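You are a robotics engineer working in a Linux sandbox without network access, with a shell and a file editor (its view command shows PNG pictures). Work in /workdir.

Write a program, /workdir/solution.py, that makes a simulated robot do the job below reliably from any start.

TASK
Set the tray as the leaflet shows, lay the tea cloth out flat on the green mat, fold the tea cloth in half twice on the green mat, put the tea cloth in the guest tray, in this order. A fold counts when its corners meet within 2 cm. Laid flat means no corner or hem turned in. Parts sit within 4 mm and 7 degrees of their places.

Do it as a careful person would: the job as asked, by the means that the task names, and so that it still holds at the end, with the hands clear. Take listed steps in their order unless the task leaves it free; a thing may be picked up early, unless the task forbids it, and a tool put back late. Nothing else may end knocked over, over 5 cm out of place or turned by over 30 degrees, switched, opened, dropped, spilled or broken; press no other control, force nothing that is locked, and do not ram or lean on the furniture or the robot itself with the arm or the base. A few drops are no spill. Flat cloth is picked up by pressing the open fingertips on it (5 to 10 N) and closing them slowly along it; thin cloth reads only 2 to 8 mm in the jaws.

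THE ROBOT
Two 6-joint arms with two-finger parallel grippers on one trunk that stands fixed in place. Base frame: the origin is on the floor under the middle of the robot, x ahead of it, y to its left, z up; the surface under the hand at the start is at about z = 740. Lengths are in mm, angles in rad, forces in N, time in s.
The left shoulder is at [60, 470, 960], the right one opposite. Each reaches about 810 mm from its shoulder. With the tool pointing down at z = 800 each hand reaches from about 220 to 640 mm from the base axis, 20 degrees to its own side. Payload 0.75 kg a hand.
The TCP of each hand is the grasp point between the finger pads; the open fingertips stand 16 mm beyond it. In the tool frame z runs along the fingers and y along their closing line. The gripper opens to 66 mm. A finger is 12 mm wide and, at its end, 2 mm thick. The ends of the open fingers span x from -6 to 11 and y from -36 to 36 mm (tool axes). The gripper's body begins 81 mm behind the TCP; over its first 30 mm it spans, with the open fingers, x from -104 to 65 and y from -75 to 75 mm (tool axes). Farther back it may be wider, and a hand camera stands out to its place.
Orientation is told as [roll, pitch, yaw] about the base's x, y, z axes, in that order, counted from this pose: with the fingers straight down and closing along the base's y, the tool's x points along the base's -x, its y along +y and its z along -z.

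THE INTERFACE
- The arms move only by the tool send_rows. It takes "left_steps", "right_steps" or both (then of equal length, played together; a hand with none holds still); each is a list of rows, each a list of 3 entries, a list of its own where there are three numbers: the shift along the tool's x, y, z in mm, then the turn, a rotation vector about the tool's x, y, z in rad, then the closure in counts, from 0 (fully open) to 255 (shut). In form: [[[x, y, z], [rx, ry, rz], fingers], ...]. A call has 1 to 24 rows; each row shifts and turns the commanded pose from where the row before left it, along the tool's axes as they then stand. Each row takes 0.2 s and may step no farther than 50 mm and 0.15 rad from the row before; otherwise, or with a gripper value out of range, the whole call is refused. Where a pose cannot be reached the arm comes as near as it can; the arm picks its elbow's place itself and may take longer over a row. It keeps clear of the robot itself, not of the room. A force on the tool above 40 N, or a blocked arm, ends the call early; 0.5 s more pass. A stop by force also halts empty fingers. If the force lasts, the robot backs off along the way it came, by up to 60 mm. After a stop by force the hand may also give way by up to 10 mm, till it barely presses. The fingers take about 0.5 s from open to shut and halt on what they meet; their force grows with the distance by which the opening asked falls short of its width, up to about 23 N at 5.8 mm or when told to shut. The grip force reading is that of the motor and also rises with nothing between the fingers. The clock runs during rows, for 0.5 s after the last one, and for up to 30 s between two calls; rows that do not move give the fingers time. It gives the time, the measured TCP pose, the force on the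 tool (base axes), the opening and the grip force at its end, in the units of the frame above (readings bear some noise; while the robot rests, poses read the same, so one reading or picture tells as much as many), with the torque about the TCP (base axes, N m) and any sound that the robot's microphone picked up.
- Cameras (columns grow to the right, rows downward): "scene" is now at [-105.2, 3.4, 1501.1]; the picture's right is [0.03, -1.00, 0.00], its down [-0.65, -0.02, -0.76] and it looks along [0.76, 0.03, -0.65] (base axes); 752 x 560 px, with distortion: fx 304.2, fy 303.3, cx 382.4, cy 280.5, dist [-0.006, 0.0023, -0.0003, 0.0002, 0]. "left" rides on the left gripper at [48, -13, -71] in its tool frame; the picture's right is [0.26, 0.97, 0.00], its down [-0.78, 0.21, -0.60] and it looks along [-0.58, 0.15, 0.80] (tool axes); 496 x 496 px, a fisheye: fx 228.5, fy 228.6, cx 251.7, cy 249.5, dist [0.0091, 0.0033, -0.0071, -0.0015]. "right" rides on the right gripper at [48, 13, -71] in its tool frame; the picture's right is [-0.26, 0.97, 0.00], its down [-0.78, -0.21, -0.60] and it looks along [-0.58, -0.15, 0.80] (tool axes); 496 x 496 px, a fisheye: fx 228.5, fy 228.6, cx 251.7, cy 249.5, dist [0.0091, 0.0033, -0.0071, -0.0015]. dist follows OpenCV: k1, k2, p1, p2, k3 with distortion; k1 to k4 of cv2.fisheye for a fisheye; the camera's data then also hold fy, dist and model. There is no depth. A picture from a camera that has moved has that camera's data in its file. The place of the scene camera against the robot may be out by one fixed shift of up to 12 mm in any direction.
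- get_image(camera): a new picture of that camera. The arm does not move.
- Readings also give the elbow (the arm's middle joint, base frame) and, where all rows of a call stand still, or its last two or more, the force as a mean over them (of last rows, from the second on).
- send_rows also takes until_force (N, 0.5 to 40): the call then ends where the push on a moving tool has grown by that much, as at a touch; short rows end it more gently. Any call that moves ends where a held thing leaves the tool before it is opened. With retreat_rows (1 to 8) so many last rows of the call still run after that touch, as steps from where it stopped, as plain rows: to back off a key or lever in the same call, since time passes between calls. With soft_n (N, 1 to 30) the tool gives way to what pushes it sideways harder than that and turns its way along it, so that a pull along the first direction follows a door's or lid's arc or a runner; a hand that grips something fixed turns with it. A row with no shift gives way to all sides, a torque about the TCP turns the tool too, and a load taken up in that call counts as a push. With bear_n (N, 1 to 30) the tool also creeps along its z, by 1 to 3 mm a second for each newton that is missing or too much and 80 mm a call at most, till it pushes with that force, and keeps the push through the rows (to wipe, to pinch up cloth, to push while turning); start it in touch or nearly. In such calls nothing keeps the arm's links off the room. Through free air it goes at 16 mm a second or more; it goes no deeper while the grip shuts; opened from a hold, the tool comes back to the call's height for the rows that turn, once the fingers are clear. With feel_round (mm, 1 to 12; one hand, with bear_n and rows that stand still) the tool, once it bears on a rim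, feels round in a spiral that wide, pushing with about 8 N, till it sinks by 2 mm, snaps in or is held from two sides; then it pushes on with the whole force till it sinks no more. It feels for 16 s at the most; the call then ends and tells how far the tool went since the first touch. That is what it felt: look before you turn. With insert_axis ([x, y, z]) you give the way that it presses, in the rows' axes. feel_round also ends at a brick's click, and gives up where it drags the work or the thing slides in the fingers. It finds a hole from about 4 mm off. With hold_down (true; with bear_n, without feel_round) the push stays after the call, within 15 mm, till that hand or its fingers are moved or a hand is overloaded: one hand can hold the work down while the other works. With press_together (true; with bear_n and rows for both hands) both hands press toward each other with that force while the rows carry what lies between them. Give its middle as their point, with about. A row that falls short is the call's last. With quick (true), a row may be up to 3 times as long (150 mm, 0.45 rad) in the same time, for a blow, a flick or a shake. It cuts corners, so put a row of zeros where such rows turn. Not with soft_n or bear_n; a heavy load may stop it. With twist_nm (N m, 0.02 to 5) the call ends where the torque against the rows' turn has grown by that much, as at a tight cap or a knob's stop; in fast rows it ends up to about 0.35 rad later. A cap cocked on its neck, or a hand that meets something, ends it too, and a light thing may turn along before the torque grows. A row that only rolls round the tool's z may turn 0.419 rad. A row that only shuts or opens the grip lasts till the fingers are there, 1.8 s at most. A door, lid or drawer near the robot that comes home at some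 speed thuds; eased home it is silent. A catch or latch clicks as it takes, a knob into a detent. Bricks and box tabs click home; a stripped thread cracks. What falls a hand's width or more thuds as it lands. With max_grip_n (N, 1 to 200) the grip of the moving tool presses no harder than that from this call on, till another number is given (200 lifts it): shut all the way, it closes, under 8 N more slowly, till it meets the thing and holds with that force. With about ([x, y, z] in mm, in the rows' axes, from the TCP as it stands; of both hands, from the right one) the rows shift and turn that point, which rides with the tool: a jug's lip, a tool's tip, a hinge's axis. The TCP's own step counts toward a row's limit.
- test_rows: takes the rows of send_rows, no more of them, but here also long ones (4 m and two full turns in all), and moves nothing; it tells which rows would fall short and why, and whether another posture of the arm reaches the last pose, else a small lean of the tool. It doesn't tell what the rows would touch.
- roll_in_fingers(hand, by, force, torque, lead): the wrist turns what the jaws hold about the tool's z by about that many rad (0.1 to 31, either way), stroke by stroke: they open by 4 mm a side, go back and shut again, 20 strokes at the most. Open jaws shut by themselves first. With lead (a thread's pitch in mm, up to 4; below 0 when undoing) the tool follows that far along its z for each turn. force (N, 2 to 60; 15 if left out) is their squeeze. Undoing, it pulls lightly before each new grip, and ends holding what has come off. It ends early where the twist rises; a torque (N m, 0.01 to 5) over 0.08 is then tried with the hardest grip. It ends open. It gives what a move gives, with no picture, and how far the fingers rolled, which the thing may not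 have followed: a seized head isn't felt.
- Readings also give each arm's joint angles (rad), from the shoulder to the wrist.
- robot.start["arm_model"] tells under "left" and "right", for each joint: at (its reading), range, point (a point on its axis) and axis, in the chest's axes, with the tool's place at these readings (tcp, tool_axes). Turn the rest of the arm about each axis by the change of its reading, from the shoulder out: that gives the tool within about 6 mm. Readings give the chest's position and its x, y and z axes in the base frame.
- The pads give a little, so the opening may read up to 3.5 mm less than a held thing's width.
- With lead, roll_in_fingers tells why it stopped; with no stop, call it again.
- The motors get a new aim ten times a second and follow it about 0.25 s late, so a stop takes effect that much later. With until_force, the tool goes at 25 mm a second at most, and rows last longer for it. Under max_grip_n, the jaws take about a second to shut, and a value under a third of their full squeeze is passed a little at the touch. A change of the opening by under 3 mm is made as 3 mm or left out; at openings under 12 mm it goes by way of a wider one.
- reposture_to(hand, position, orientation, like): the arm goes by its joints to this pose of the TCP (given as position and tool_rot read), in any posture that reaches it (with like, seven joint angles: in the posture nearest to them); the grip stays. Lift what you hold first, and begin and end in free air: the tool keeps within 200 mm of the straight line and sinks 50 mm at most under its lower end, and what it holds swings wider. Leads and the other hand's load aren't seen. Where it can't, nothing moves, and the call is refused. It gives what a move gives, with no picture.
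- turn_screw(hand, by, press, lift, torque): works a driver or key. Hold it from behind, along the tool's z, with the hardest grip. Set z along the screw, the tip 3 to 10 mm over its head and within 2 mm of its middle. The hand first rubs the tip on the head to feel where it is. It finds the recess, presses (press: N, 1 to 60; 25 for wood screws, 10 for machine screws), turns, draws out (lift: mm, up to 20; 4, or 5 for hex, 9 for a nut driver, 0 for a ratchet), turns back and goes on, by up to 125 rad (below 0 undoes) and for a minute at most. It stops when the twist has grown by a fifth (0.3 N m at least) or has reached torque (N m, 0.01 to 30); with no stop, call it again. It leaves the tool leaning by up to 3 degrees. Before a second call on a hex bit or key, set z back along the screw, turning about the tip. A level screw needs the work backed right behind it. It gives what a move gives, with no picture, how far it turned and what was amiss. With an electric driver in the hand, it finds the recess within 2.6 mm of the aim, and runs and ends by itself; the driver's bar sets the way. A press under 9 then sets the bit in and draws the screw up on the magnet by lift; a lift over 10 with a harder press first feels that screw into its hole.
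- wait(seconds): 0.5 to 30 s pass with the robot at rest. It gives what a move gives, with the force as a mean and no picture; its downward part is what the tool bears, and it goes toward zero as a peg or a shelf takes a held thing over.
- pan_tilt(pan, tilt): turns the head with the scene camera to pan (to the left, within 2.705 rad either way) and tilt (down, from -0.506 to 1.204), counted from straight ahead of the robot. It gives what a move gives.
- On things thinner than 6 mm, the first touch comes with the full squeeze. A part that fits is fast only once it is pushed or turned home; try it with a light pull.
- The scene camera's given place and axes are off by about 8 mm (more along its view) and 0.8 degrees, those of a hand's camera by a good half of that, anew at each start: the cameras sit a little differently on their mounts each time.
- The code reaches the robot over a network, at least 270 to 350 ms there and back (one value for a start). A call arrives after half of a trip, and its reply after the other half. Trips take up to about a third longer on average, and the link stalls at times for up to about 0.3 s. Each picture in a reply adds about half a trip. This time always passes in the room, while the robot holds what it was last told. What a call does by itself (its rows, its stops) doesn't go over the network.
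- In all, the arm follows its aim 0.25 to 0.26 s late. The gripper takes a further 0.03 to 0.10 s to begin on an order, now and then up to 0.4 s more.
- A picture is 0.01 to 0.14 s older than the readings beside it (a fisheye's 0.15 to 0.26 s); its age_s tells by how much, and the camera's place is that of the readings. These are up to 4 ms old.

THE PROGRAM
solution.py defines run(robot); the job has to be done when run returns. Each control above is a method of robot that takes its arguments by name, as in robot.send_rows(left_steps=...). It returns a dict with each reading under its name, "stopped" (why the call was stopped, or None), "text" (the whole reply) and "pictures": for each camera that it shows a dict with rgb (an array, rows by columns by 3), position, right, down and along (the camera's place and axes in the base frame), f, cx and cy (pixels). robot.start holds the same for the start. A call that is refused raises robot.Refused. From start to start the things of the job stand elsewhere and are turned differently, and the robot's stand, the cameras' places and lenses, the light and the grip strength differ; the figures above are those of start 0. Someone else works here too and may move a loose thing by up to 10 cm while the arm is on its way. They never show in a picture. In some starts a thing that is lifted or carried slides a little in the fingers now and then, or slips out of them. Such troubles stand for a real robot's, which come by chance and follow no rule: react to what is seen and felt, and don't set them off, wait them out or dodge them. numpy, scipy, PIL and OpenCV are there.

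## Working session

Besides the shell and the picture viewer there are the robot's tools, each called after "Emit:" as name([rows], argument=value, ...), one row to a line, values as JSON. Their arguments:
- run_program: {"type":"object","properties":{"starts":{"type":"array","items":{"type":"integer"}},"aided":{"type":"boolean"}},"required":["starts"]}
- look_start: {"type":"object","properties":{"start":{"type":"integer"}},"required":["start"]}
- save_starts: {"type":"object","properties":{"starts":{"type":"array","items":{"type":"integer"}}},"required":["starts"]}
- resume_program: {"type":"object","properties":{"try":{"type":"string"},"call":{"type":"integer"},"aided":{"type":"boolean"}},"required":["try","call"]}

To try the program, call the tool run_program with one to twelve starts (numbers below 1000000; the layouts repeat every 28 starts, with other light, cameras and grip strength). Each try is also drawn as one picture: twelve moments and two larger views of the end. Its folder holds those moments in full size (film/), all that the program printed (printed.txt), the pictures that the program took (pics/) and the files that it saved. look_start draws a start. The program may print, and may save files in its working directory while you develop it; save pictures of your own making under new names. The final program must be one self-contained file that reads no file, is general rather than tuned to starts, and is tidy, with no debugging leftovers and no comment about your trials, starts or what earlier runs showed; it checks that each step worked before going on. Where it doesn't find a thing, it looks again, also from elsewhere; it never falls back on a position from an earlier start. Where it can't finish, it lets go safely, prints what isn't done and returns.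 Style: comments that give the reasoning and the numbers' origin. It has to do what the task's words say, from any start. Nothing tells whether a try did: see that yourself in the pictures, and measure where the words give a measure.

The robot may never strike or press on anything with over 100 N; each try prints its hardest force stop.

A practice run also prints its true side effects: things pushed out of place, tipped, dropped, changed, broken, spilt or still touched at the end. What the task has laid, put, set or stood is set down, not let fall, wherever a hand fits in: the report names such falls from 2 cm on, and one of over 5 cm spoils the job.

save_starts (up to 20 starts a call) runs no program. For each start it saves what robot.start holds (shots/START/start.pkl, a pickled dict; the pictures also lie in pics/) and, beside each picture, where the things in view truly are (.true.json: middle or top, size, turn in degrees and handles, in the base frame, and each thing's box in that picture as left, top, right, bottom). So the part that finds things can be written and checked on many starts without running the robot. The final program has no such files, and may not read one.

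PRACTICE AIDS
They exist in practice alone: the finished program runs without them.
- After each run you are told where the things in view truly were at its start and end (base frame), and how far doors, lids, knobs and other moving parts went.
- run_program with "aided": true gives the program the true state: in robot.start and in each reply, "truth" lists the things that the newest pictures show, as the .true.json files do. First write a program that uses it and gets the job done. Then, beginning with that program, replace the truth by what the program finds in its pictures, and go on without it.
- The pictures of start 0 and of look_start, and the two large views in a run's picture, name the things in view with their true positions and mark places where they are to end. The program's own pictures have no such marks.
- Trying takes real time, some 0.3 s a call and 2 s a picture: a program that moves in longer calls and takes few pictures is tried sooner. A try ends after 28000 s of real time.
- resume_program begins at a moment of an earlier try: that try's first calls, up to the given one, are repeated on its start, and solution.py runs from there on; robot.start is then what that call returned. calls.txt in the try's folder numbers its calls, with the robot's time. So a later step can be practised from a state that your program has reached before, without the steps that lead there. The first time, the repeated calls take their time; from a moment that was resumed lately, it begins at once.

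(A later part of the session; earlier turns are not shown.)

Emit:
run_program(starts=[151,140,159,161,165,163,142,149,155,145,147,153], aided=true)

```text
start 151: the program ran to its end; ended at 597 s after 235 calls; force stops 0; side effects: none; picture: runs/113_start151/film.png
truly, at the start (base frame, mm): drip bowl middle [724.0, 343.0, 755.0], turned 81.0 degrees; tea mug middle [667.0, 259.0, 777.0], turned -24.0 degrees; tea infuser middle [547.0, 242.0, 764.0], turned 86.0 degrees; mug lid middle [548.0, 343.0, 754.0], turned -177.0 degrees; tea cloth middle [393.0, 219.0, 760.0], its own corners [[330.0, 310.0, 750.0], [310.0, 142.0, 749.0], [444.0, 122.0, 745.0], [485.0, 295.0, 745.0]], 32% lying open; green mat top [465.0, -70.0, 740.0], turned -90.0 degrees; tray top [413.0, -400.0, 746.0], turned -90.0 degrees; bamboo basket middle [394.0, 220.0, 755.0], turned -99.0 degrees; guest tray leaflet middle [690.0, -36.0, 873.0], turned -95.0 degrees
truly, at the end (base frame, mm): drip bowl middle [724.0, 343.0, 755.0], turned 81.0 degrees; tea mug middle [667.0, 259.0, 777.0], turned -24.0 degrees; tea infuser middle [547.0, 242.0, 764.0], turned 86.0 degrees; mug lid middle [548.0, 343.0, 754.0], turned -177.0 degrees; tea cloth middle [470.0, -80.0, 744.0], its own corners [[326.0, 73.0, 747.0], [331.0, -222.0, 741.0], [543.0, -227.0, 741.0], [582.0, 56.0, 741.0]], 82% lying open; green mat top [465.0, -70.0, 740.0], turned -90.0 degrees; tray top [413.0, -400.0, 746.0], turned -90.0 degrees; guest tray middle [460.0, -400.0, 748.0], turned 180.0 degrees

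start 140: the program ran to its end; ended at 481 s after 195 calls; force stops 0; side effects: none; picture: runs/113_start140/film.png
truly, at the start (base frame, mm): drip bowl middle [538.0, 494.0, 755.0], turned 112.0 degrees; tea mug middle [589.0, 247.0, 777.0], turned 169.0 degrees; tea infuser middle [747.0, 346.0, 764.0], turned 168.0 degrees; mug lid middle [633.0, 352.0, 754.0], turned -1.0 degrees; tea cloth middle [417.0, 322.0, 760.0], its own corners [[359.0, 416.0, 750.0], [331.0, 248.0, 749.0], [463.0, 222.0, 745.0], [513.0, 392.0, 745.0]], 32% lying open; green mat top [465.0, 30.0, 740.0], turned -90.0 degrees; tray top [413.0, -300.0, 746.0], turned -90.0 degrees; bamboo basket middle [418.0, 322.0, 755.0], turned -102.0 degrees; guest tray middle [460.0, -300.0, 748.0], turned -180.0 degrees
truly, at the end (base frame, mm): drip bowl middle [538.0, 494.0, 755.0], turned 112.0 degrees; tea mug middle [589.0, 247.0, 777.0], turned 169.0 degrees; tea infuser middle [747.0, 346.0, 764.0], turned 168.0 degrees; mug lid middle [633.0, 352.0, 754.0], turned -1.0 degrees; tea cloth middle [396.0, -293.0, 751.0], its own corners [[462.0, -212.0, 754.0], [460.0, -214.0, 747.0], [464.0, -218.0, 753.0], [447.0, -212.0, 751.0]], 26% lying open; green mat top [465.0, 30.0, 740.0], turned -90.0 degrees; tray top [413.0, -300.0, 746.0], turned -90.0 degrees; bamboo basket middle [418.0, 322.0, 755.0], turned -102.0 degrees; red tin middle [410.0, -970.0, 750.0], turned -90.0 degrees

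start 159: the program ran to its end; ended at 546 s after 217 calls; force stops 0; side effects: none; picture: runs/113_start159/film.png
truly, at the start (base frame, mm): drip bowl middle [602.0, 160.0, 755.0], turned -167.0 degrees; tea mug middle [502.0, 350.0, 777.0], turned -171.0 degrees; tea infuser middle [739.0, 307.0, 764.0], turned -92.0 degrees; mug lid middle [629.0, 262.0, 754.0], turned 152.0 degrees; tea cloth middle [367.0, 185.0, 760.0], its own corners [[289.0, 263.0, 750.0], [301.0, 93.0, 749.0], [435.0, 99.0, 745.0], [444.0, 276.0, 745.0]], 32% lying open; green mat top [465.0, -70.0, 740.0], turned -90.0 degrees; tray top [413.0, -400.0, 746.0], turned -90.0 degrees; bamboo basket middle [368.0, 185.0, 755.0], turned -88.0 degrees; guest tray middle [460.0, -400.0, 748.0], turned 180.0 degrees
truly, at the end (base frame, mm): drip bowl middle [602.0, 160.0, 755.0], turned -167.0 degrees; tea mug middle [502.0, 350.0, 777.0], turned -171.0 degrees; tea infuser middle [739.0, 307.0, 764.0], turned -92.0 degrees; mug lid middle [629.0, 262.0, 754.0], turned 152.0 degrees; tea cloth middle [396.0, -393.0, 750.0], its own corners [[468.0, -321.0, 752.0], [464.0, -325.0, 747.0], [458.0, -312.0, 750.0], [447.0, -303.0, 758.0]], 29% lying open; green mat top [465.0, -70.0, 740.0], turned -90.0 degrees; tray top [413.0, -400.0, 746.0], turned -90.0 degrees; guest tray middle [460.0, -400.0, 748.0], turned 180.0 degrees

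start 161: the program ran to its end; ended at 488 s after 204 calls; force stops 0; side effects: none; picture: runs/113_start161/film.png
truly, at the start (base frame, mm): drip bowl middle [590.0, 265.0, 755.0], turned -100.0 degrees; tea mug middle [434.0, 447.0, 777.0], turned 85.0 degrees; tea infuser middle [701.0, 355.0, 764.0], turned -9.0 degrees; mug lid middle [588.0, 360.0, 754.0], turned -70.0 degrees; tea cloth middle [378.0, 235.0, 760.0], its own corners [[308.0, 321.0, 750.0], [303.0, 151.0, 749.0], [438.0, 143.0, 745.0], [464.0, 318.0, 745.0]], 32% lying open; green mat top [465.0, -70.0, 740.0], turned -90.0 degrees; tray top [413.0, -400.0, 746.0], turned -90.0 degrees; bamboo basket middle [380.0, 235.0, 755.0], turned -94.0 degrees
truly, at the end (base frame, mm): drip bowl middle [590.0, 265.0, 755.0], turned -100.0 degrees; tea mug middle [434.0, 447.0, 777.0], turned 85.0 degrees; tea infuser middle [701.0, 355.0, 764.0], turned -9.0 degrees; mug lid middle [588.0, 360.0, 754.0], turned -70.0 degrees; tea cloth middle [393.0, -395.0, 752.0], its own corners [[457.0, -314.0, 752.0], [455.0, -318.0, 750.0], [454.0, -312.0, 754.0], [428.0, -305.0, 747.0]], 27% lying open; green mat top [465.0, -70.0, 740.0], turned -90.0 degrees; tray top [413.0, -400.0, 746.0], turned -90.0 degrees; guest tray middle [460.0, -400.0, 748.0], turned -180.0 degrees

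start 165: the program ran to its end; ended at 559 s after 218 calls; force stops 1, the hardest at 45 N; side effects: none; picture: runs/113_start165/film.png
truly, at the start (base frame, mm): drip bowl middle [509.0, 240.0, 755.0], turned 133.0 degrees; tea mug middle [536.0, 127.0, 777.0], turned -98.0 degrees; tea infuser middle [650.0, 199.0, 764.0], turned -20.0 degrees; mug lid middle [432.0, 384.0, 754.0], turned 50.0 degrees; tea cloth middle [347.0, 158.0, 760.0], its own corners [[271.0, 238.0, 750.0], [278.0, 68.0, 749.0], [413.0, 70.0, 745.0], [426.0, 248.0, 745.0]], 32% lying open; green mat top [415.0, -120.0, 740.0], turned -90.0 degrees; tray top [363.0, -450.0, 746.0], turned -90.0 degrees; bamboo basket middle [348.0, 158.0, 755.0], turned -90.0 degrees; guest tray middle [410.0, -450.0, 748.0], turned 180.0 degrees
truly, at the end (base frame, mm): drip bowl middle [509.0, 240.0, 755.0], turned 133.0 degrees; tea mug middle [536.0, 127.0, 777.0], turned -98.0 degrees; tea infuser middle [650.0, 199.0, 764.0], turned -20.0 degrees; mug lid middle [432.0, 384.0, 754.0], turned 50.0 degrees; tea cloth middle [344.0, -446.0, 750.0], its own corners [[419.0, -378.0, 751.0], [416.0, -377.0, 747.0], [412.0, -371.0, 756.0], [397.0, -358.0, 747.0]], 28% lying open; green mat top [415.0, -120.0, 740.0], turned -90.0 degrees; tray top [363.0, -450.0, 746.0], turned -90.0 degrees; guest tray middle [410.0, -450.0, 748.0], turned 180.0 degrees

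start 163: the program ran to its end; ended at 873 s after 475 calls; force stops 0; side effects: none; picture: runs/113_start163/film.png
truly, at the start (base frame, mm): drip bowl middle [554.0, 92.0, 755.0], turned 110.0 degrees; tea mug middle [648.0, 218.0, 777.0], turned 12.0 degrees; tea infuser middle [456.0, 314.0, 764.0], turned -173.0 degrees; mug lid middle [652.0, 97.0, 754.0], turned -1.0 degrees; tea cloth middle [355.0, 78.0, 760.0], its own corners [[276.0, 155.0, 750.0], [290.0, -14.0, 749.0], [425.0, -7.0, 745.0], [431.0, 171.0, 745.0]], 33% lying open; green mat top [415.0, -170.0, 740.0], turned -90.0 degrees; tray top [363.0, -500.0, 746.0], turned -90.0 degrees; guest tray leaflet middle [696.0, -227.0, 873.0], turned -89.0 degrees; bamboo basket middle [356.0, 79.0, 755.0], turned -87.0 degrees; guest tray middle [410.0, -500.0, 748.0], turned 180.0 degrees
truly, at the end (base frame, mm): drip bowl middle [510.0, -451.0, 761.0], turned 52.0 degrees; tea mug middle [512.0, -548.0, 783.0], turned -81.0 degrees; tea infuser middle [513.0, -547.0, 804.0], turned 70.0 degrees; mug lid middle [514.0, -547.0, 836.0], turned -50.0 degrees; tea cloth middle [373.0, -177.0, 745.0], its own corners [[223.0, -48.0, 741.0], [280.0, -308.0, 741.0], [486.0, -322.0, 741.0], [506.0, -27.0, 743.0]], 78% lying open; green mat top [415.0, -170.0, 740.0], turned -90.0 degrees; tray top [365.0, -499.0, 746.0], turned -90.0 degrees; guest tray middle [412.0, -499.0, 748.0], turned 180.0 degrees

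start 142: the program ran to its end; ended at 594 s after 245 calls; force stops 0; side effects: none; picture: runs/113_start142/film.png
truly, at the start (base frame, mm): drip bowl middle [573.0, 312.0, 755.0], turned -35.0 degrees; tea mug middle [638.0, 443.0, 777.0], turned 71.0 degrees; tea infuser middle [713.0, 342.0, 764.0], turned 13.0 degrees; mug lid middle [548.0, 469.0, 754.0], turned -72.0 degrees; tea cloth middle [367.0, 293.0, 760.0], its own corners [[287.0, 369.0, 750.0], [302.0, 200.0, 749.0], [437.0, 208.0, 745.0], [442.0, 386.0, 745.0]], 32% lying open; green mat top [415.0, 80.0, 740.0], turned -90.0 degrees; tray top [363.0, -250.0, 746.0], turned -90.0 degrees; bamboo basket middle [368.0, 293.0, 755.0], turned -87.0 degrees; guest tray middle [410.0, -250.0, 748.0], turned 180.0 degrees; guest tray leaflet middle [696.0, 19.0, 873.0], turned -83.0 degrees
truly, at the end (base frame, mm): drip bowl middle [573.0, 312.0, 755.0], turned -35.0 degrees; tea mug middle [638.0, 443.0, 777.0], turned 71.0 degrees; tea infuser middle [713.0, 342.0, 764.0], turned 13.0 degrees; mug lid middle [548.0, 469.0, 754.0], turned -72.0 degrees; tea cloth middle [348.0, -250.0, 751.0], its own corners [[415.0, -172.0, 753.0], [417.0, -174.0, 747.0], [420.0, -183.0, 752.0], [411.0, -179.0, 754.0]], 26% lying open; green mat top [415.0, 80.0, 740.0], turned -90.0 degrees; tray top [363.0, -250.0, 746.0], turned -90.0 degrees; red tin middle [360.0, -920.0, 750.0], turned -90.0 degrees; bamboo basket middle [367.0, 318.0, 755.0], turned -87.0 degrees; tea cake middle [480.0, -930.0, 750.0], turned -90.0 degrees

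start 149: the program ran to its end; ended at 474 s after 195 calls; force stops 0; side effects: none; picture: runs/113_start149/film.png
truly, at the start (base frame, mm): drip bowl middle [527.0, 368.0, 755.0], turned 4.0 degrees; tea mug middle [691.0, 249.0, 777.0], turned 165.0 degrees; tea infuser middle [640.0, 360.0, 764.0], turned 148.0 degrees; mug lid middle [521.0, 492.0, 754.0], turned 139.0 degrees; tea cloth middle [377.0, 328.0, 760.0], its own corners [[296.0, 403.0, 750.0], [313.0, 234.0, 749.0], [448.0, 244.0, 745.0], [450.0, 422.0, 745.0]], 33% lying open; green mat top [465.0, 30.0, 740.0], turned -90.0 degrees; tray top [413.0, -300.0, 746.0], turned -90.0 degrees; bamboo basket middle [378.0, 328.0, 755.0], turned -86.0 degrees
truly, at the end (base frame, mm): drip bowl middle [527.0, 368.0, 755.0], turned 4.0 degrees; tea mug middle [691.0, 249.0, 777.0], turned 165.0 degrees; tea infuser middle [640.0, 360.0, 764.0], turned 148.0 degrees; mug lid middle [521.0, 492.0, 754.0], turned 139.0 degrees; tea cloth middle [396.0, -295.0, 751.0], its own corners [[450.0, -208.0, 753.0], [450.0, -210.0, 748.0], [459.0, -217.0, 760.0], [445.0, -214.0, 754.0]], 27% lying open; green mat top [465.0, 30.0, 740.0], turned -90.0 degrees; tray top [413.0, -300.0, 746.0], turned -90.0 degrees; bamboo basket middle [378.0, 328.0, 755.0], turned -86.0 degrees; red tin middle [410.0, -970.0, 750.0], turned -90.0 degrees

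start 155: the program ran to its end; ended at 484 s after 187 calls; force stops 0; side effects: none; picture: runs/113_start155/film.png
truly, at the start (base frame, mm): drip bowl middle [635.0, 261.0, 755.0], turned -1.0 degrees; tea mug middle [575.0, 130.0, 777.0], turned 51.0 degrees; tea infuser middle [479.0, 59.0, 764.0], turned -107.0 degrees; mug lid middle [546.0, 344.0, 754.0], turned -176.0 degrees; tea cloth middle [347.0, 253.0, 760.0], its own corners [[271.0, 333.0, 750.0], [277.0, 163.0, 749.0], [412.0, 164.0, 745.0], [427.0, 341.0, 745.0]], 32% lying open; green mat top [415.0, -120.0, 740.0], turned -90.0 degrees; tray top [363.0, -450.0, 746.0], turned -90.0 degrees
truly, at the end (base frame, mm): drip bowl middle [635.0, 261.0, 755.0], turned -1.0 degrees; tea mug middle [575.0, 130.0, 777.0], turned 51.0 degrees; tea infuser middle [481.0, 59.0, 764.0], turned -111.0 degrees; mug lid middle [546.0, 344.0, 754.0], turned -176.0 degrees; tea cloth middle [340.0, -442.0, 752.0], its own corners [[403.0, -363.0, 749.0], [402.0, -367.0, 747.0], [401.0, -362.0, 752.0], [394.0, -360.0, 749.0]], 28% lying open; green mat top [415.0, -120.0, 740.0], turned -90.0 degrees; tray top [363.0, -450.0, 746.0], turned -90.0 degrees; guest tray middle [410.0, -450.0, 748.0], turned 180.0 degrees

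start 145: the program ran to its end; ended at 499 s after 197 calls; force stops 0; side effects: none; picture: runs/113_start145/film.png
truly, at the start (base frame, mm): drip bowl middle [585.0, 190.0, 755.0], turned -99.0 degrees; tea mug middle [694.0, 234.0, 777.0], turned 73.0 degrees; tea infuser middle [677.0, 322.0, 764.0], turned 81.0 degrees; mug lid middle [451.0, 430.0, 754.0], turned 91.0 degrees; tea cloth middle [373.0, 207.0, 760.0], its own corners [[292.0, 282.0, 750.0], [309.0, 113.0, 749.0], [443.0, 122.0, 745.0], [447.0, 300.0, 745.0]], 32% lying open; green mat top [465.0, -70.0, 740.0], turned -90.0 degrees; tray top [413.0, -400.0, 746.0], turned -90.0 degrees; bamboo basket middle [374.0, 207.0, 755.0], turned -87.0 degrees; guest tray middle [460.0, -400.0, 748.0], turned -180.0 degrees
truly, at the end (base frame, mm): drip bowl middle [585.0, 190.0, 755.0], turned -99.0 degrees; tea mug middle [694.0, 234.0, 777.0], turned 73.0 degrees; tea infuser middle [677.0, 322.0, 764.0], turned 81.0 degrees; mug lid middle [451.0, 430.0, 754.0], turned 91.0 degrees; tea cloth middle [391.0, -392.0, 752.0], its own corners [[456.0, -306.0, 756.0], [451.0, -311.0, 753.0], [447.0, -315.0, 757.0], [440.0, -313.0, 754.0]], 27% lying open; green mat top [465.0, -70.0, 740.0], turned -90.0 degrees; tray top [413.0, -400.0, 746.0], turned -90.0 degrees; guest tray middle [460.0, -400.0, 748.0], turned -180.0 degrees

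start 147: the program ran to its end; ended at 556 s after 214 calls; force stops 0; side effects: none; picture: runs/113_start147/film.png
truly, at the start (base frame, mm): drip bowl middle [593.0, 143.0, 755.0], turned 101.0 degrees; tea mug middle [664.0, 329.0, 777.0], turned -117.0 degrees; tea infuser middle [692.0, 202.0, 764.0], turned -79.0 degrees; mug lid middle [588.0, 232.0, 754.0], turned 9.0 degrees; tea cloth middle [435.0, 280.0, 760.0], its own corners [[367.0, 367.0, 750.0], [358.0, 197.0, 749.0], [493.0, 186.0, 745.0], [523.0, 361.0, 745.0]], 32% lying open; green mat top [515.0, -70.0, 740.0], turned -90.0 degrees; tray top [463.0, -400.0, 746.0], turned -90.0 degrees; bamboo basket middle [437.0, 280.0, 755.0], turned -95.0 degrees; guest tray middle [510.0, -400.0, 748.0], turned -180.0 degrees
truly, at the end (base frame, mm): drip bowl middle [593.0, 143.0, 755.0], turned 101.0 degrees; tea mug middle [664.0, 329.0, 777.0], turned -117.0 degrees; tea infuser middle [692.0, 202.0, 764.0], turned -79.0 degrees; mug lid middle [588.0, 232.0, 754.0], turned 9.0 degrees; tea cloth middle [441.0, -391.0, 752.0], its own corners [[499.0, -312.0, 750.0], [497.0, -312.0, 748.0], [497.0, -306.0, 758.0], [483.0, -303.0, 757.0]], 27% lying open; green mat top [515.0, -70.0, 740.0], turned -90.0 degrees; tray top [463.0, -400.0, 746.0], turned -90.0 degrees; guest tray middle [510.0, -400.0, 748.0], turned -180.0 degrees

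start 153: the program ran to its end; ended at 533 s after 210 calls; force stops 0; side effects: none; picture: runs/113_start153/film.png
truly, at the start (base frame, mm): drip bowl middle [574.0, 242.0, 755.0], turned -98.0 degrees; tea mug middle [583.0, 157.0, 777.0], turned 78.0 degrees; tea infuser middle [699.0, 277.0, 764.0], turned 127.0 degrees; mug lid middle [551.0, 337.0, 754.0], turned -94.0 degrees; tea cloth middle [378.0, 234.0, 760.0], its own corners [[297.0, 309.0, 750.0], [314.0, 140.0, 749.0], [449.0, 150.0, 745.0], [452.0, 327.0, 745.0]], 32% lying open; green mat top [465.0, -70.0, 740.0], turned -90.0 degrees; tray top [413.0, -400.0, 746.0], turned -90.0 degrees; bamboo basket middle [379.0, 234.0, 755.0], turned -86.0 degrees; guest tray middle [460.0, -400.0, 748.0], turned -180.0 degrees
truly, at the end (base frame, mm): drip bowl middle [574.0, 242.0, 755.0], turned -98.0 degrees; tea mug middle [583.0, 157.0, 777.0], turned 78.0 degrees; tea infuser middle [699.0, 277.0, 764.0], turned 127.0 degrees; mug lid middle [551.0, 337.0, 754.0], turned -94.0 degrees; tea cloth middle [399.0, -396.0, 751.0], its own corners [[463.0, -325.0, 747.0], [466.0, -334.0, 747.0], [460.0, -315.0, 748.0], [459.0, -312.0, 747.0]], 28% lying open; green mat top [465.0, -70.0, 740.0], turned -90.0 degrees; tray top [413.0, -400.0, 746.0], turned -90.0 degrees; guest tray middle [460.0, -400.0, 748.0], turned -180.0 degrees
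```

```bash
cd /workdir; python3 t54.py 113; python3 t71.py 113
```

```text
113_start140
  laid      133 far top-bot [ 2 -3  7] near top-bot [7 6 1] [2.2, 32.2] 
  shut      144 far top-bot [ 3 -4  7] near top-bot [ 7 -5  8] [2.2, 3.1] ('tip->', array([-12,  -3, -11]), array([-19,   2, -19]))
  foot      152 far top-bot [ 2 -4  7] near top-bot [ 8 11  5] [469.2 -66.   -1.6] 
  down      156 rel bottom [ 3 -3] [-25   5] [-32  -8] z [ 1  8 10  7] [2.3, 2.4] ('tipR', array([-27,  21,  11]))
  S_second  167 rel bottom [ 2 -4] [-22   8] [-20  -8] z [ 1  7 11 13] box 157 156 
  S_slide_  176 rel bottom [3 3] [ -7 -19] [  6 -15] z [ 1  7 13 17] box 171 155 
  stowed    189 rel bottom [2 2] [-14   2] [ 3 -4] z [ 7 15 11 14] [61.0, 3.9] 
  S_into_t  193 rel bottom [2 2] [-13   2] [ 4 -4] z [ 7 14 11 13] box 157 155 
  S_into_t  195 rel bottom [2 2] [-13   2] [ 4 -4] z [ 7 14 11 13] box 157 155 
113_start142
  laid      182 far top-bot [1 1 7] near top-bot [4 5 1] [2.0, 32.2] 
  shut      193 far top-bot [2 2 8] near top-bot [ 7 -2  4] [2.0, 2.3] ('tip->', array([-18,  -6,  -6]), array([-25,  -4, -10]))
  foot      201 far top-bot [2 1 8] near top-bot [ 4  9 -3] [470.4 -36.8  -1.6] 
  down      205 rel bottom [4 3] [-15   5] [-16  -4] z [ 1  7 11 16] [2.0, 2.3] ('tipR', array([-20,  22,  10]))
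  S_second  216 rel bottom [3 1] [-2  3] [-3 -5] z [1 7 8 8] box 153 154 
  S_slide_  226 rel bottom [-1  3] [-3 -1] [ 4 -3] z [1 6 7 8] box 171 151 
  stowed    239 rel bottom [-2  3] [-7 -4] [ 2 -8] z [ 7 13 14 13] [60.8, 4.1] 
  S_into_t  243 rel bottom [-2  2] [-6 -5] [ 3 -9] z [ 7 13 14 12] box 159 151 
  S_into_t  245 rel bottom [-2  2] [-6 -5] [ 3 -9] z [ 7 13 14 12] box 160 152 
113_start145
  laid      133 far top-bot [ 4 -9  1] near top-bot [6 0 4] [2.2, 32.2] 
  shut      144 far top-bot [ 4 -8  1] near top-bot [10 -5  3] [2.2, 2.4] ('tip->', array([-15,  -7,  -9]), array([-25,  -2, -12]))
  foot      152 far top-bot [ 3 -9  2] near top-bot [13  6 -5] [469.4 -67.5  -1.5] 
  down      157 rel bottom [ 4 -6] [-20   9] [-29   1] z [ 5  9  9 18] [2.3, 2.4] ('tipR', array([-25,  27,   6]))
  S_second  168 rel bottom [ 4 -7] [-10  10] [-2  3] z [6 9 8 9] box 153 155 
  S_slide_  177 rel bottom [6 4] [-10  -8] [-4 -3] z [6 9 8 9] box 170 151 
  stowed    191 rel bottom [6 5] [-9 -3] [-4 -6] z [14 17 15 18] [60.2, 6.0] 
  S_into_t  195 rel bottom [5 5] [-11  -2] [-4 -4] z [13 16 14 17] box 161 159 
  S_into_t  197 rel bottom [5 5] [-11  -2] [-4 -4] z [13 16 14 17] box 161 159 
113_start147
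  laid      152 far top-bot [ 0 -4  2] near top-bot [1 9 2] [2.2, 32.2] 
  shut      163 far top-bot [ 0 -4  2] near top-bot [  6 -12   8] [2.2, 2.5] ('tip->', array([-28, -11,   5]), array([-34,   1,  -3]))
  foot      171 far top-bot [ 0 -4  1] near top-bot [ 5 11  4] [488.6 -95.1  -1.6] 
  down      175 rel bottom [-1 -3] [-8  8] [-13  -4] z [ 4  5 29 27] [2.5, 2.5] ('tipR', array([-21,  24,   6]))
  S_second  186 rel bottom [-1 -4] [11  7] [ 7 -4] z [2 4 6 9] box 166 155 
  S_slide_  195 rel bottom [4 0] [-9 11] [3 7] z [2 3 5 9] box 171 155 
  stowed    208 rel bottom [2 0] [-15   8] [-1  5] z [ 8 10 17 18] [61.3, 3.6] 
  S_into_t  212 rel bottom [2 0] [-14   9] [0 6] z [ 8 10 17 18] box 163 161 
  S_into_t  214 rel bottom [2 0] [-14   9] [0 6] z [ 8 10 17 18] box 164 160 
113_start149
  laid      133 far top-bot [2 0 6] near top-bot [6 6 5] [2.2, 31.7] 
  shut      144 far top-bot [2 0 6] near top-bot [  5 -10   5] [2.2, 2.4] ('tip->', array([-11,  -2,  -9]), array([-16,   8, -14]))
  foot      152 far top-bot [ 2 -1  6] near top-bot [15  2 -4] [468.9 -60.3  -1.6] 
  down      156 rel bottom [1 0] [-16  10] [-26   8] z [ 2  9 10 24] [2.2, 2.4] ('tipR', array([-17,  25,  12]))
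  S_second  167 rel bottom [ 2 -1] [-5  6] [-10  -3] z [ 2  8  8 18] box 157 162 
  S_slide_  175 rel bottom [0 2] [-6 -6] [ 3 -9] z [ 2  8  8 17] box 167 154 
  stowed    189 rel bottom [0 2] [-5 -5] [ 5 -9] z [ 8 13 14 21] [61.4, 2.2] 
  S_into_t  193 rel bottom [0 2] [-5 -4] [ 9 -7] z [ 8 13 14 20] box 158 153 
  S_into_t  195 rel bottom [0 2] [-5 -4] [ 9 -7] z [ 8 13 14 20] box 158 153 
113_start151
  laid      148 far top-bot [10 10 10] near top-bot [14 -6  5] [2.0, 31.7] 
113_start153
  laid      149 far top-bot [8 2 1] near top-bot [ 7 -8 -2] [2.8, 32.4] 
  shut      160 far top-bot [8 3 1] near top-bot [7 1 1] [2.8, 2.4] ('tip->', array([-24, -10,  -9]), array([-31, -11, -10]))
  foot      168 far top-bot [8 2 1] near top-bot [ 5  7 -7] [457.9 -84.3  -1.5] 
  down      172 rel bottom [8 2] [-8  0] [-7 -8] z [ 2  6 19 26] [3.2, 2.4] ('tipR', array([-21,  22,  10]))
  S_second  183 rel bottom [8 2] [1 4] [ 4 -2] z [1 1 4 1] box 162 157 
  S_slide_  192 rel bottom [-2  8] [-3  1] [1 4] z [1 1 4 2] box 166 161 
  stowed    204 rel bottom [-3  9] [-8 20] [-8 18] z [7 8 7 9] [60.8, 3.2] 
  S_into_t  208 rel bottom [-3  9] [-7 22] [-6 19] z [7 7 7 8] box 158 166 
  S_into_t  210 rel bottom [-3  9] [-7 22] [-6 19] z [7 7 7 8] box 158 166 
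113_start155
  laid      125 far top-bot [ 2 -2  4] near top-bot [6 4 5] [2.2, 32.2] 
  shut      136 far top-bot [ 3 -3  4] near top-bot [ 7 -4  1] [2.2, 2.5] ('tip->', array([-20,  -8,  -3]), array([-27,  -4,  -4]))
  foot      144 far top-bot [ 2 -3  4] near top-bot [ 9  5 -4] [463.  -83.8  -1.6] 
  down      148 rel bottom [ 2 -2] [-13   3] [-16  -5] z [ 1  7 19 26] [2.2, 2.3] ('tipR', array([-21,  19,  10]))
  S_second  159 rel bottom [ 3 -2] [4 2] [ 5 -4] z [ 1  2  4 12] box 165 156 
  S_slide_  168 rel bottom [2 4] [-4  7] [0 7] z [ 1  3  3 11] box 168 161 
  stowed    181 rel bottom [1 4] [-8  7] [-2  5] z [ 7  9  9 11] [61.0, 2.7] 
  S_into_t  185 rel bottom [1 4] [-8  7] [-1  5] z [ 7  9  9 12] box 162 165 
  S_into_t  187 rel bottom [1 4] [-8  7] [-1  5] z [ 7  9  9 12] box 162 166 
113_start159
  laid      155 far top-bot [ 5 -6  4] near top-bot [3 7 3] [2.3, 31.9] 
  shut      166 far top-bot [ 5 -6  5] near top-bot [ 7 -4  7] [2.3, 2.3] ('tip->', array([-19,  -8,  -2]), array([-26,  -4,  -9]))
  foot      174 far top-bot [ 3 -7  5] near top-bot [ 8 11  0] [461.2 -88.1  -1.7] 
  down      178 rel bottom [ 5 -6] [-13   2] [-18  -9] z [ 1  6 23 26] [2.3, 2.3] ('tipR', array([-22,  21,  15]))
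  S_second  189 rel bottom [ 5 -7] [8 2] [ 8 -4] z [ 1  5  2 11] box 163 155 
  S_slide_  198 rel bottom [6 5] [-7 21] [ 0 13] z [ 1  5  1 11] box 168 163 
  stowed    211 rel bottom [4 4] [-18  23] [-7 13] z [ 7 12 18 11] [60.8, 2.9] 
  S_into_t  215 rel bottom [4 4] [-17  22] [-6 13] z [ 7 12 18 10] box 157 169 
  S_into_t  217 rel bottom [4 4] [-17  22] [-6 13] z [ 7 12 18 10] box 160 166 
113_start161
  laid      143 far top-bot [ 4 -4  2] near top-bot [ 3 10  4] [2.2, 31.9] 
  shut      154 far top-bot [ 4 -4  2] near top-bot [ 8 -9  7] [2.2, 2.5] ('tip->', array([-15,  -8,  -7]), array([-23,   1, -14]))
  foot      162 far top-bot [ 4 -5  2] near top-bot [ 9 10 -1] [466.8 -79.3  -1.6] 
  down      166 rel bottom [ 4 -4] [-22   7] [-27  -4] z [ 7 10 14 18] [2.3, 2.3] ('tipR', array([-28,  25,   7]))
  S_second  177 rel bottom [ 4 -4] [-1 13] [-8 -7] z [ 5  8  5 17] box 158 156 
  S_slide_  185 rel bottom [4 5] [-19   4] [-1  3] z [ 5  8  2 21] box 171 154 
  stowed    198 rel bottom [2 4] [-28  13] [-1  6] z [10 13 11 14] [60.3, 3.4] 
  S_into_t  202 rel bottom [2 4] [-27  13] [-1  6] z [10 12  7 14] box 162 164 
  S_into_t  204 rel bottom [2 4] [-27  13] [-1  6] z [10 12  7 14] box 163 164 
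113_start163
113_start165
  laid      149 far top-bot [ 0 -5  2] near top-bot [5 7 4] [2.2, 31.9] 
  shut      160 far top-bot [ 0 -5  2] near top-bot [ 9 -4  4] [2.2, 3.4] ('tip->', array([-18,  -6,  -4]), array([-27,  -2,  -8]))
  foot      168 far top-bot [-1 -5  3] near top-bot [ 7 10 -3] [464.9 -80.9  -1.7] 
  down      172 rel bottom [ 0 -3] [-13   9] [-18  -1] z [ 1  9 17 22] [2.4, 2.5] ('tipR', array([-19,  27,  11]))
  S_second  183 rel bottom [ 1 -4] [20  9] [11  3] z [ 1  5  1 15] box 166 156 
  S_slide_  192 rel bottom [4 1] [-10  22] [-4 11] z [ 1  5  1 12] box 167 163 
  stowed    204 rel bottom [ 3 -1] [-24  16] [-13   7] z [ 7 12 21 22] [61.2, 3.4] 
  S_into_t  208 rel bottom [3 0] [-24  16] [-13   8] z [ 7 11 21 22] box 156 160 
  S_slide_  216 rel bottom [ 3 -1] [-19  19] [-4  6] z [ 7 11  7 16] box 162 170 
  S_slide_  218 rel bottom [ 3 -1] [-19  19] [-4  6] z [ 7 11  7 16] box 162 171 
113_start140 ou[0 0 25^ 0]0.61 <01T> ha[0^ 0 0 0]0.76 <30T> ha[0 0 0 0]0.92 st[0 0 0 0]0.97 FOLD
113_start142 ou[23^ 0 46^ 0]0.44 dr[0 0 24^ 0]0.69 ro[0 1 17^ 0^]0.69 <01T> ha[0^ 0 0 9]0.81 <30T> ha[0 0 0 0]0.92 st[0 0 0 0]0.90 st[0 0 0 0]0.97 FOLD
113_start145 ou[0 0 29^ 0]0.59 <01T> ha[0^ 1^ 0 0]0.71 <30T> ha[0^ 0 0 0]0.91 st[0 0 0 0]0.96 st[0 0 0 0]0.97 FOLD
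113_start147 ou[0 0^ 45 0]0.70 <01T> ha[0 0 0 0]0.82 <01T> ha[0 0 0 0]0.82 <30T> ha[0 0 0 0]0.90 st[0 0 0 0]0.95 FOLD
113_start149 ou[0 0 41 0]0.64 <01T> ha[0^ 0 0 0]0.81 <30T> ha[0^ 0 0 0]0.93 st[0 0 0 0]0.97 FOLD
113_start151 ou[0 0 35^ 0]0.54 <01T> ha[0 0 0 0]0.72 <30T> ha[0 0 0 0]0.78 st[0^ 0 0 0]0.85 st[0 2 0 0]0.94 st[0 0 0 0]0.95 FOLD
113_start153 ou[0 0 46 0]0.48 <01T> re[0 0 46 0]0.48 <?0T> ha[0 0 15 0]0.73 <21F> ha[0 0 1 0]0.91 st[0 0 0 0]0.93 st[0 0 0 0]0.96 FOLD
113_start155 ou[0 0 32 0^]0.48 <01T> ha[0 0 0 0]0.89 <30T> ha[0 0 0 0]0.93 st[0 0 0 0]0.97 FOLD
113_start159 ou[0 0 58 0]0.52 dr[0 0 57 0^]0.55 ro[0 0 58 0]0.55 <01T> ha[0 0 0 0]0.75 <30T> ha[0 0 0 0]0.94 st[0 0 0 0]0.98 FOLD
113_start161 ou[0 0 36 0]0.64 <01T> ha[0 0 0 0]0.90 <30T> ha[0 0 0 0]0.93 st[0 0 0 0]0.97 FOLD
113_start163 ou[0^ 0 20^ 0]0.45 dr[0 0 35 0]0.58 ro[0 0 34 1^]0.58 <01T> ha[0 0 0 0]0.78 <01T> ha[0 0 0 0]0.75 <01T> ha[0 0 0 0]0.73
113_start165 ou[0 1 34 0]0.63 <?1T> re[0 0 0 0]0.85 <30T> ha[0 0 0 0]0.93 st[0 1 0 0]0.96 st[0 1 0 0]0.98 FOLD
```

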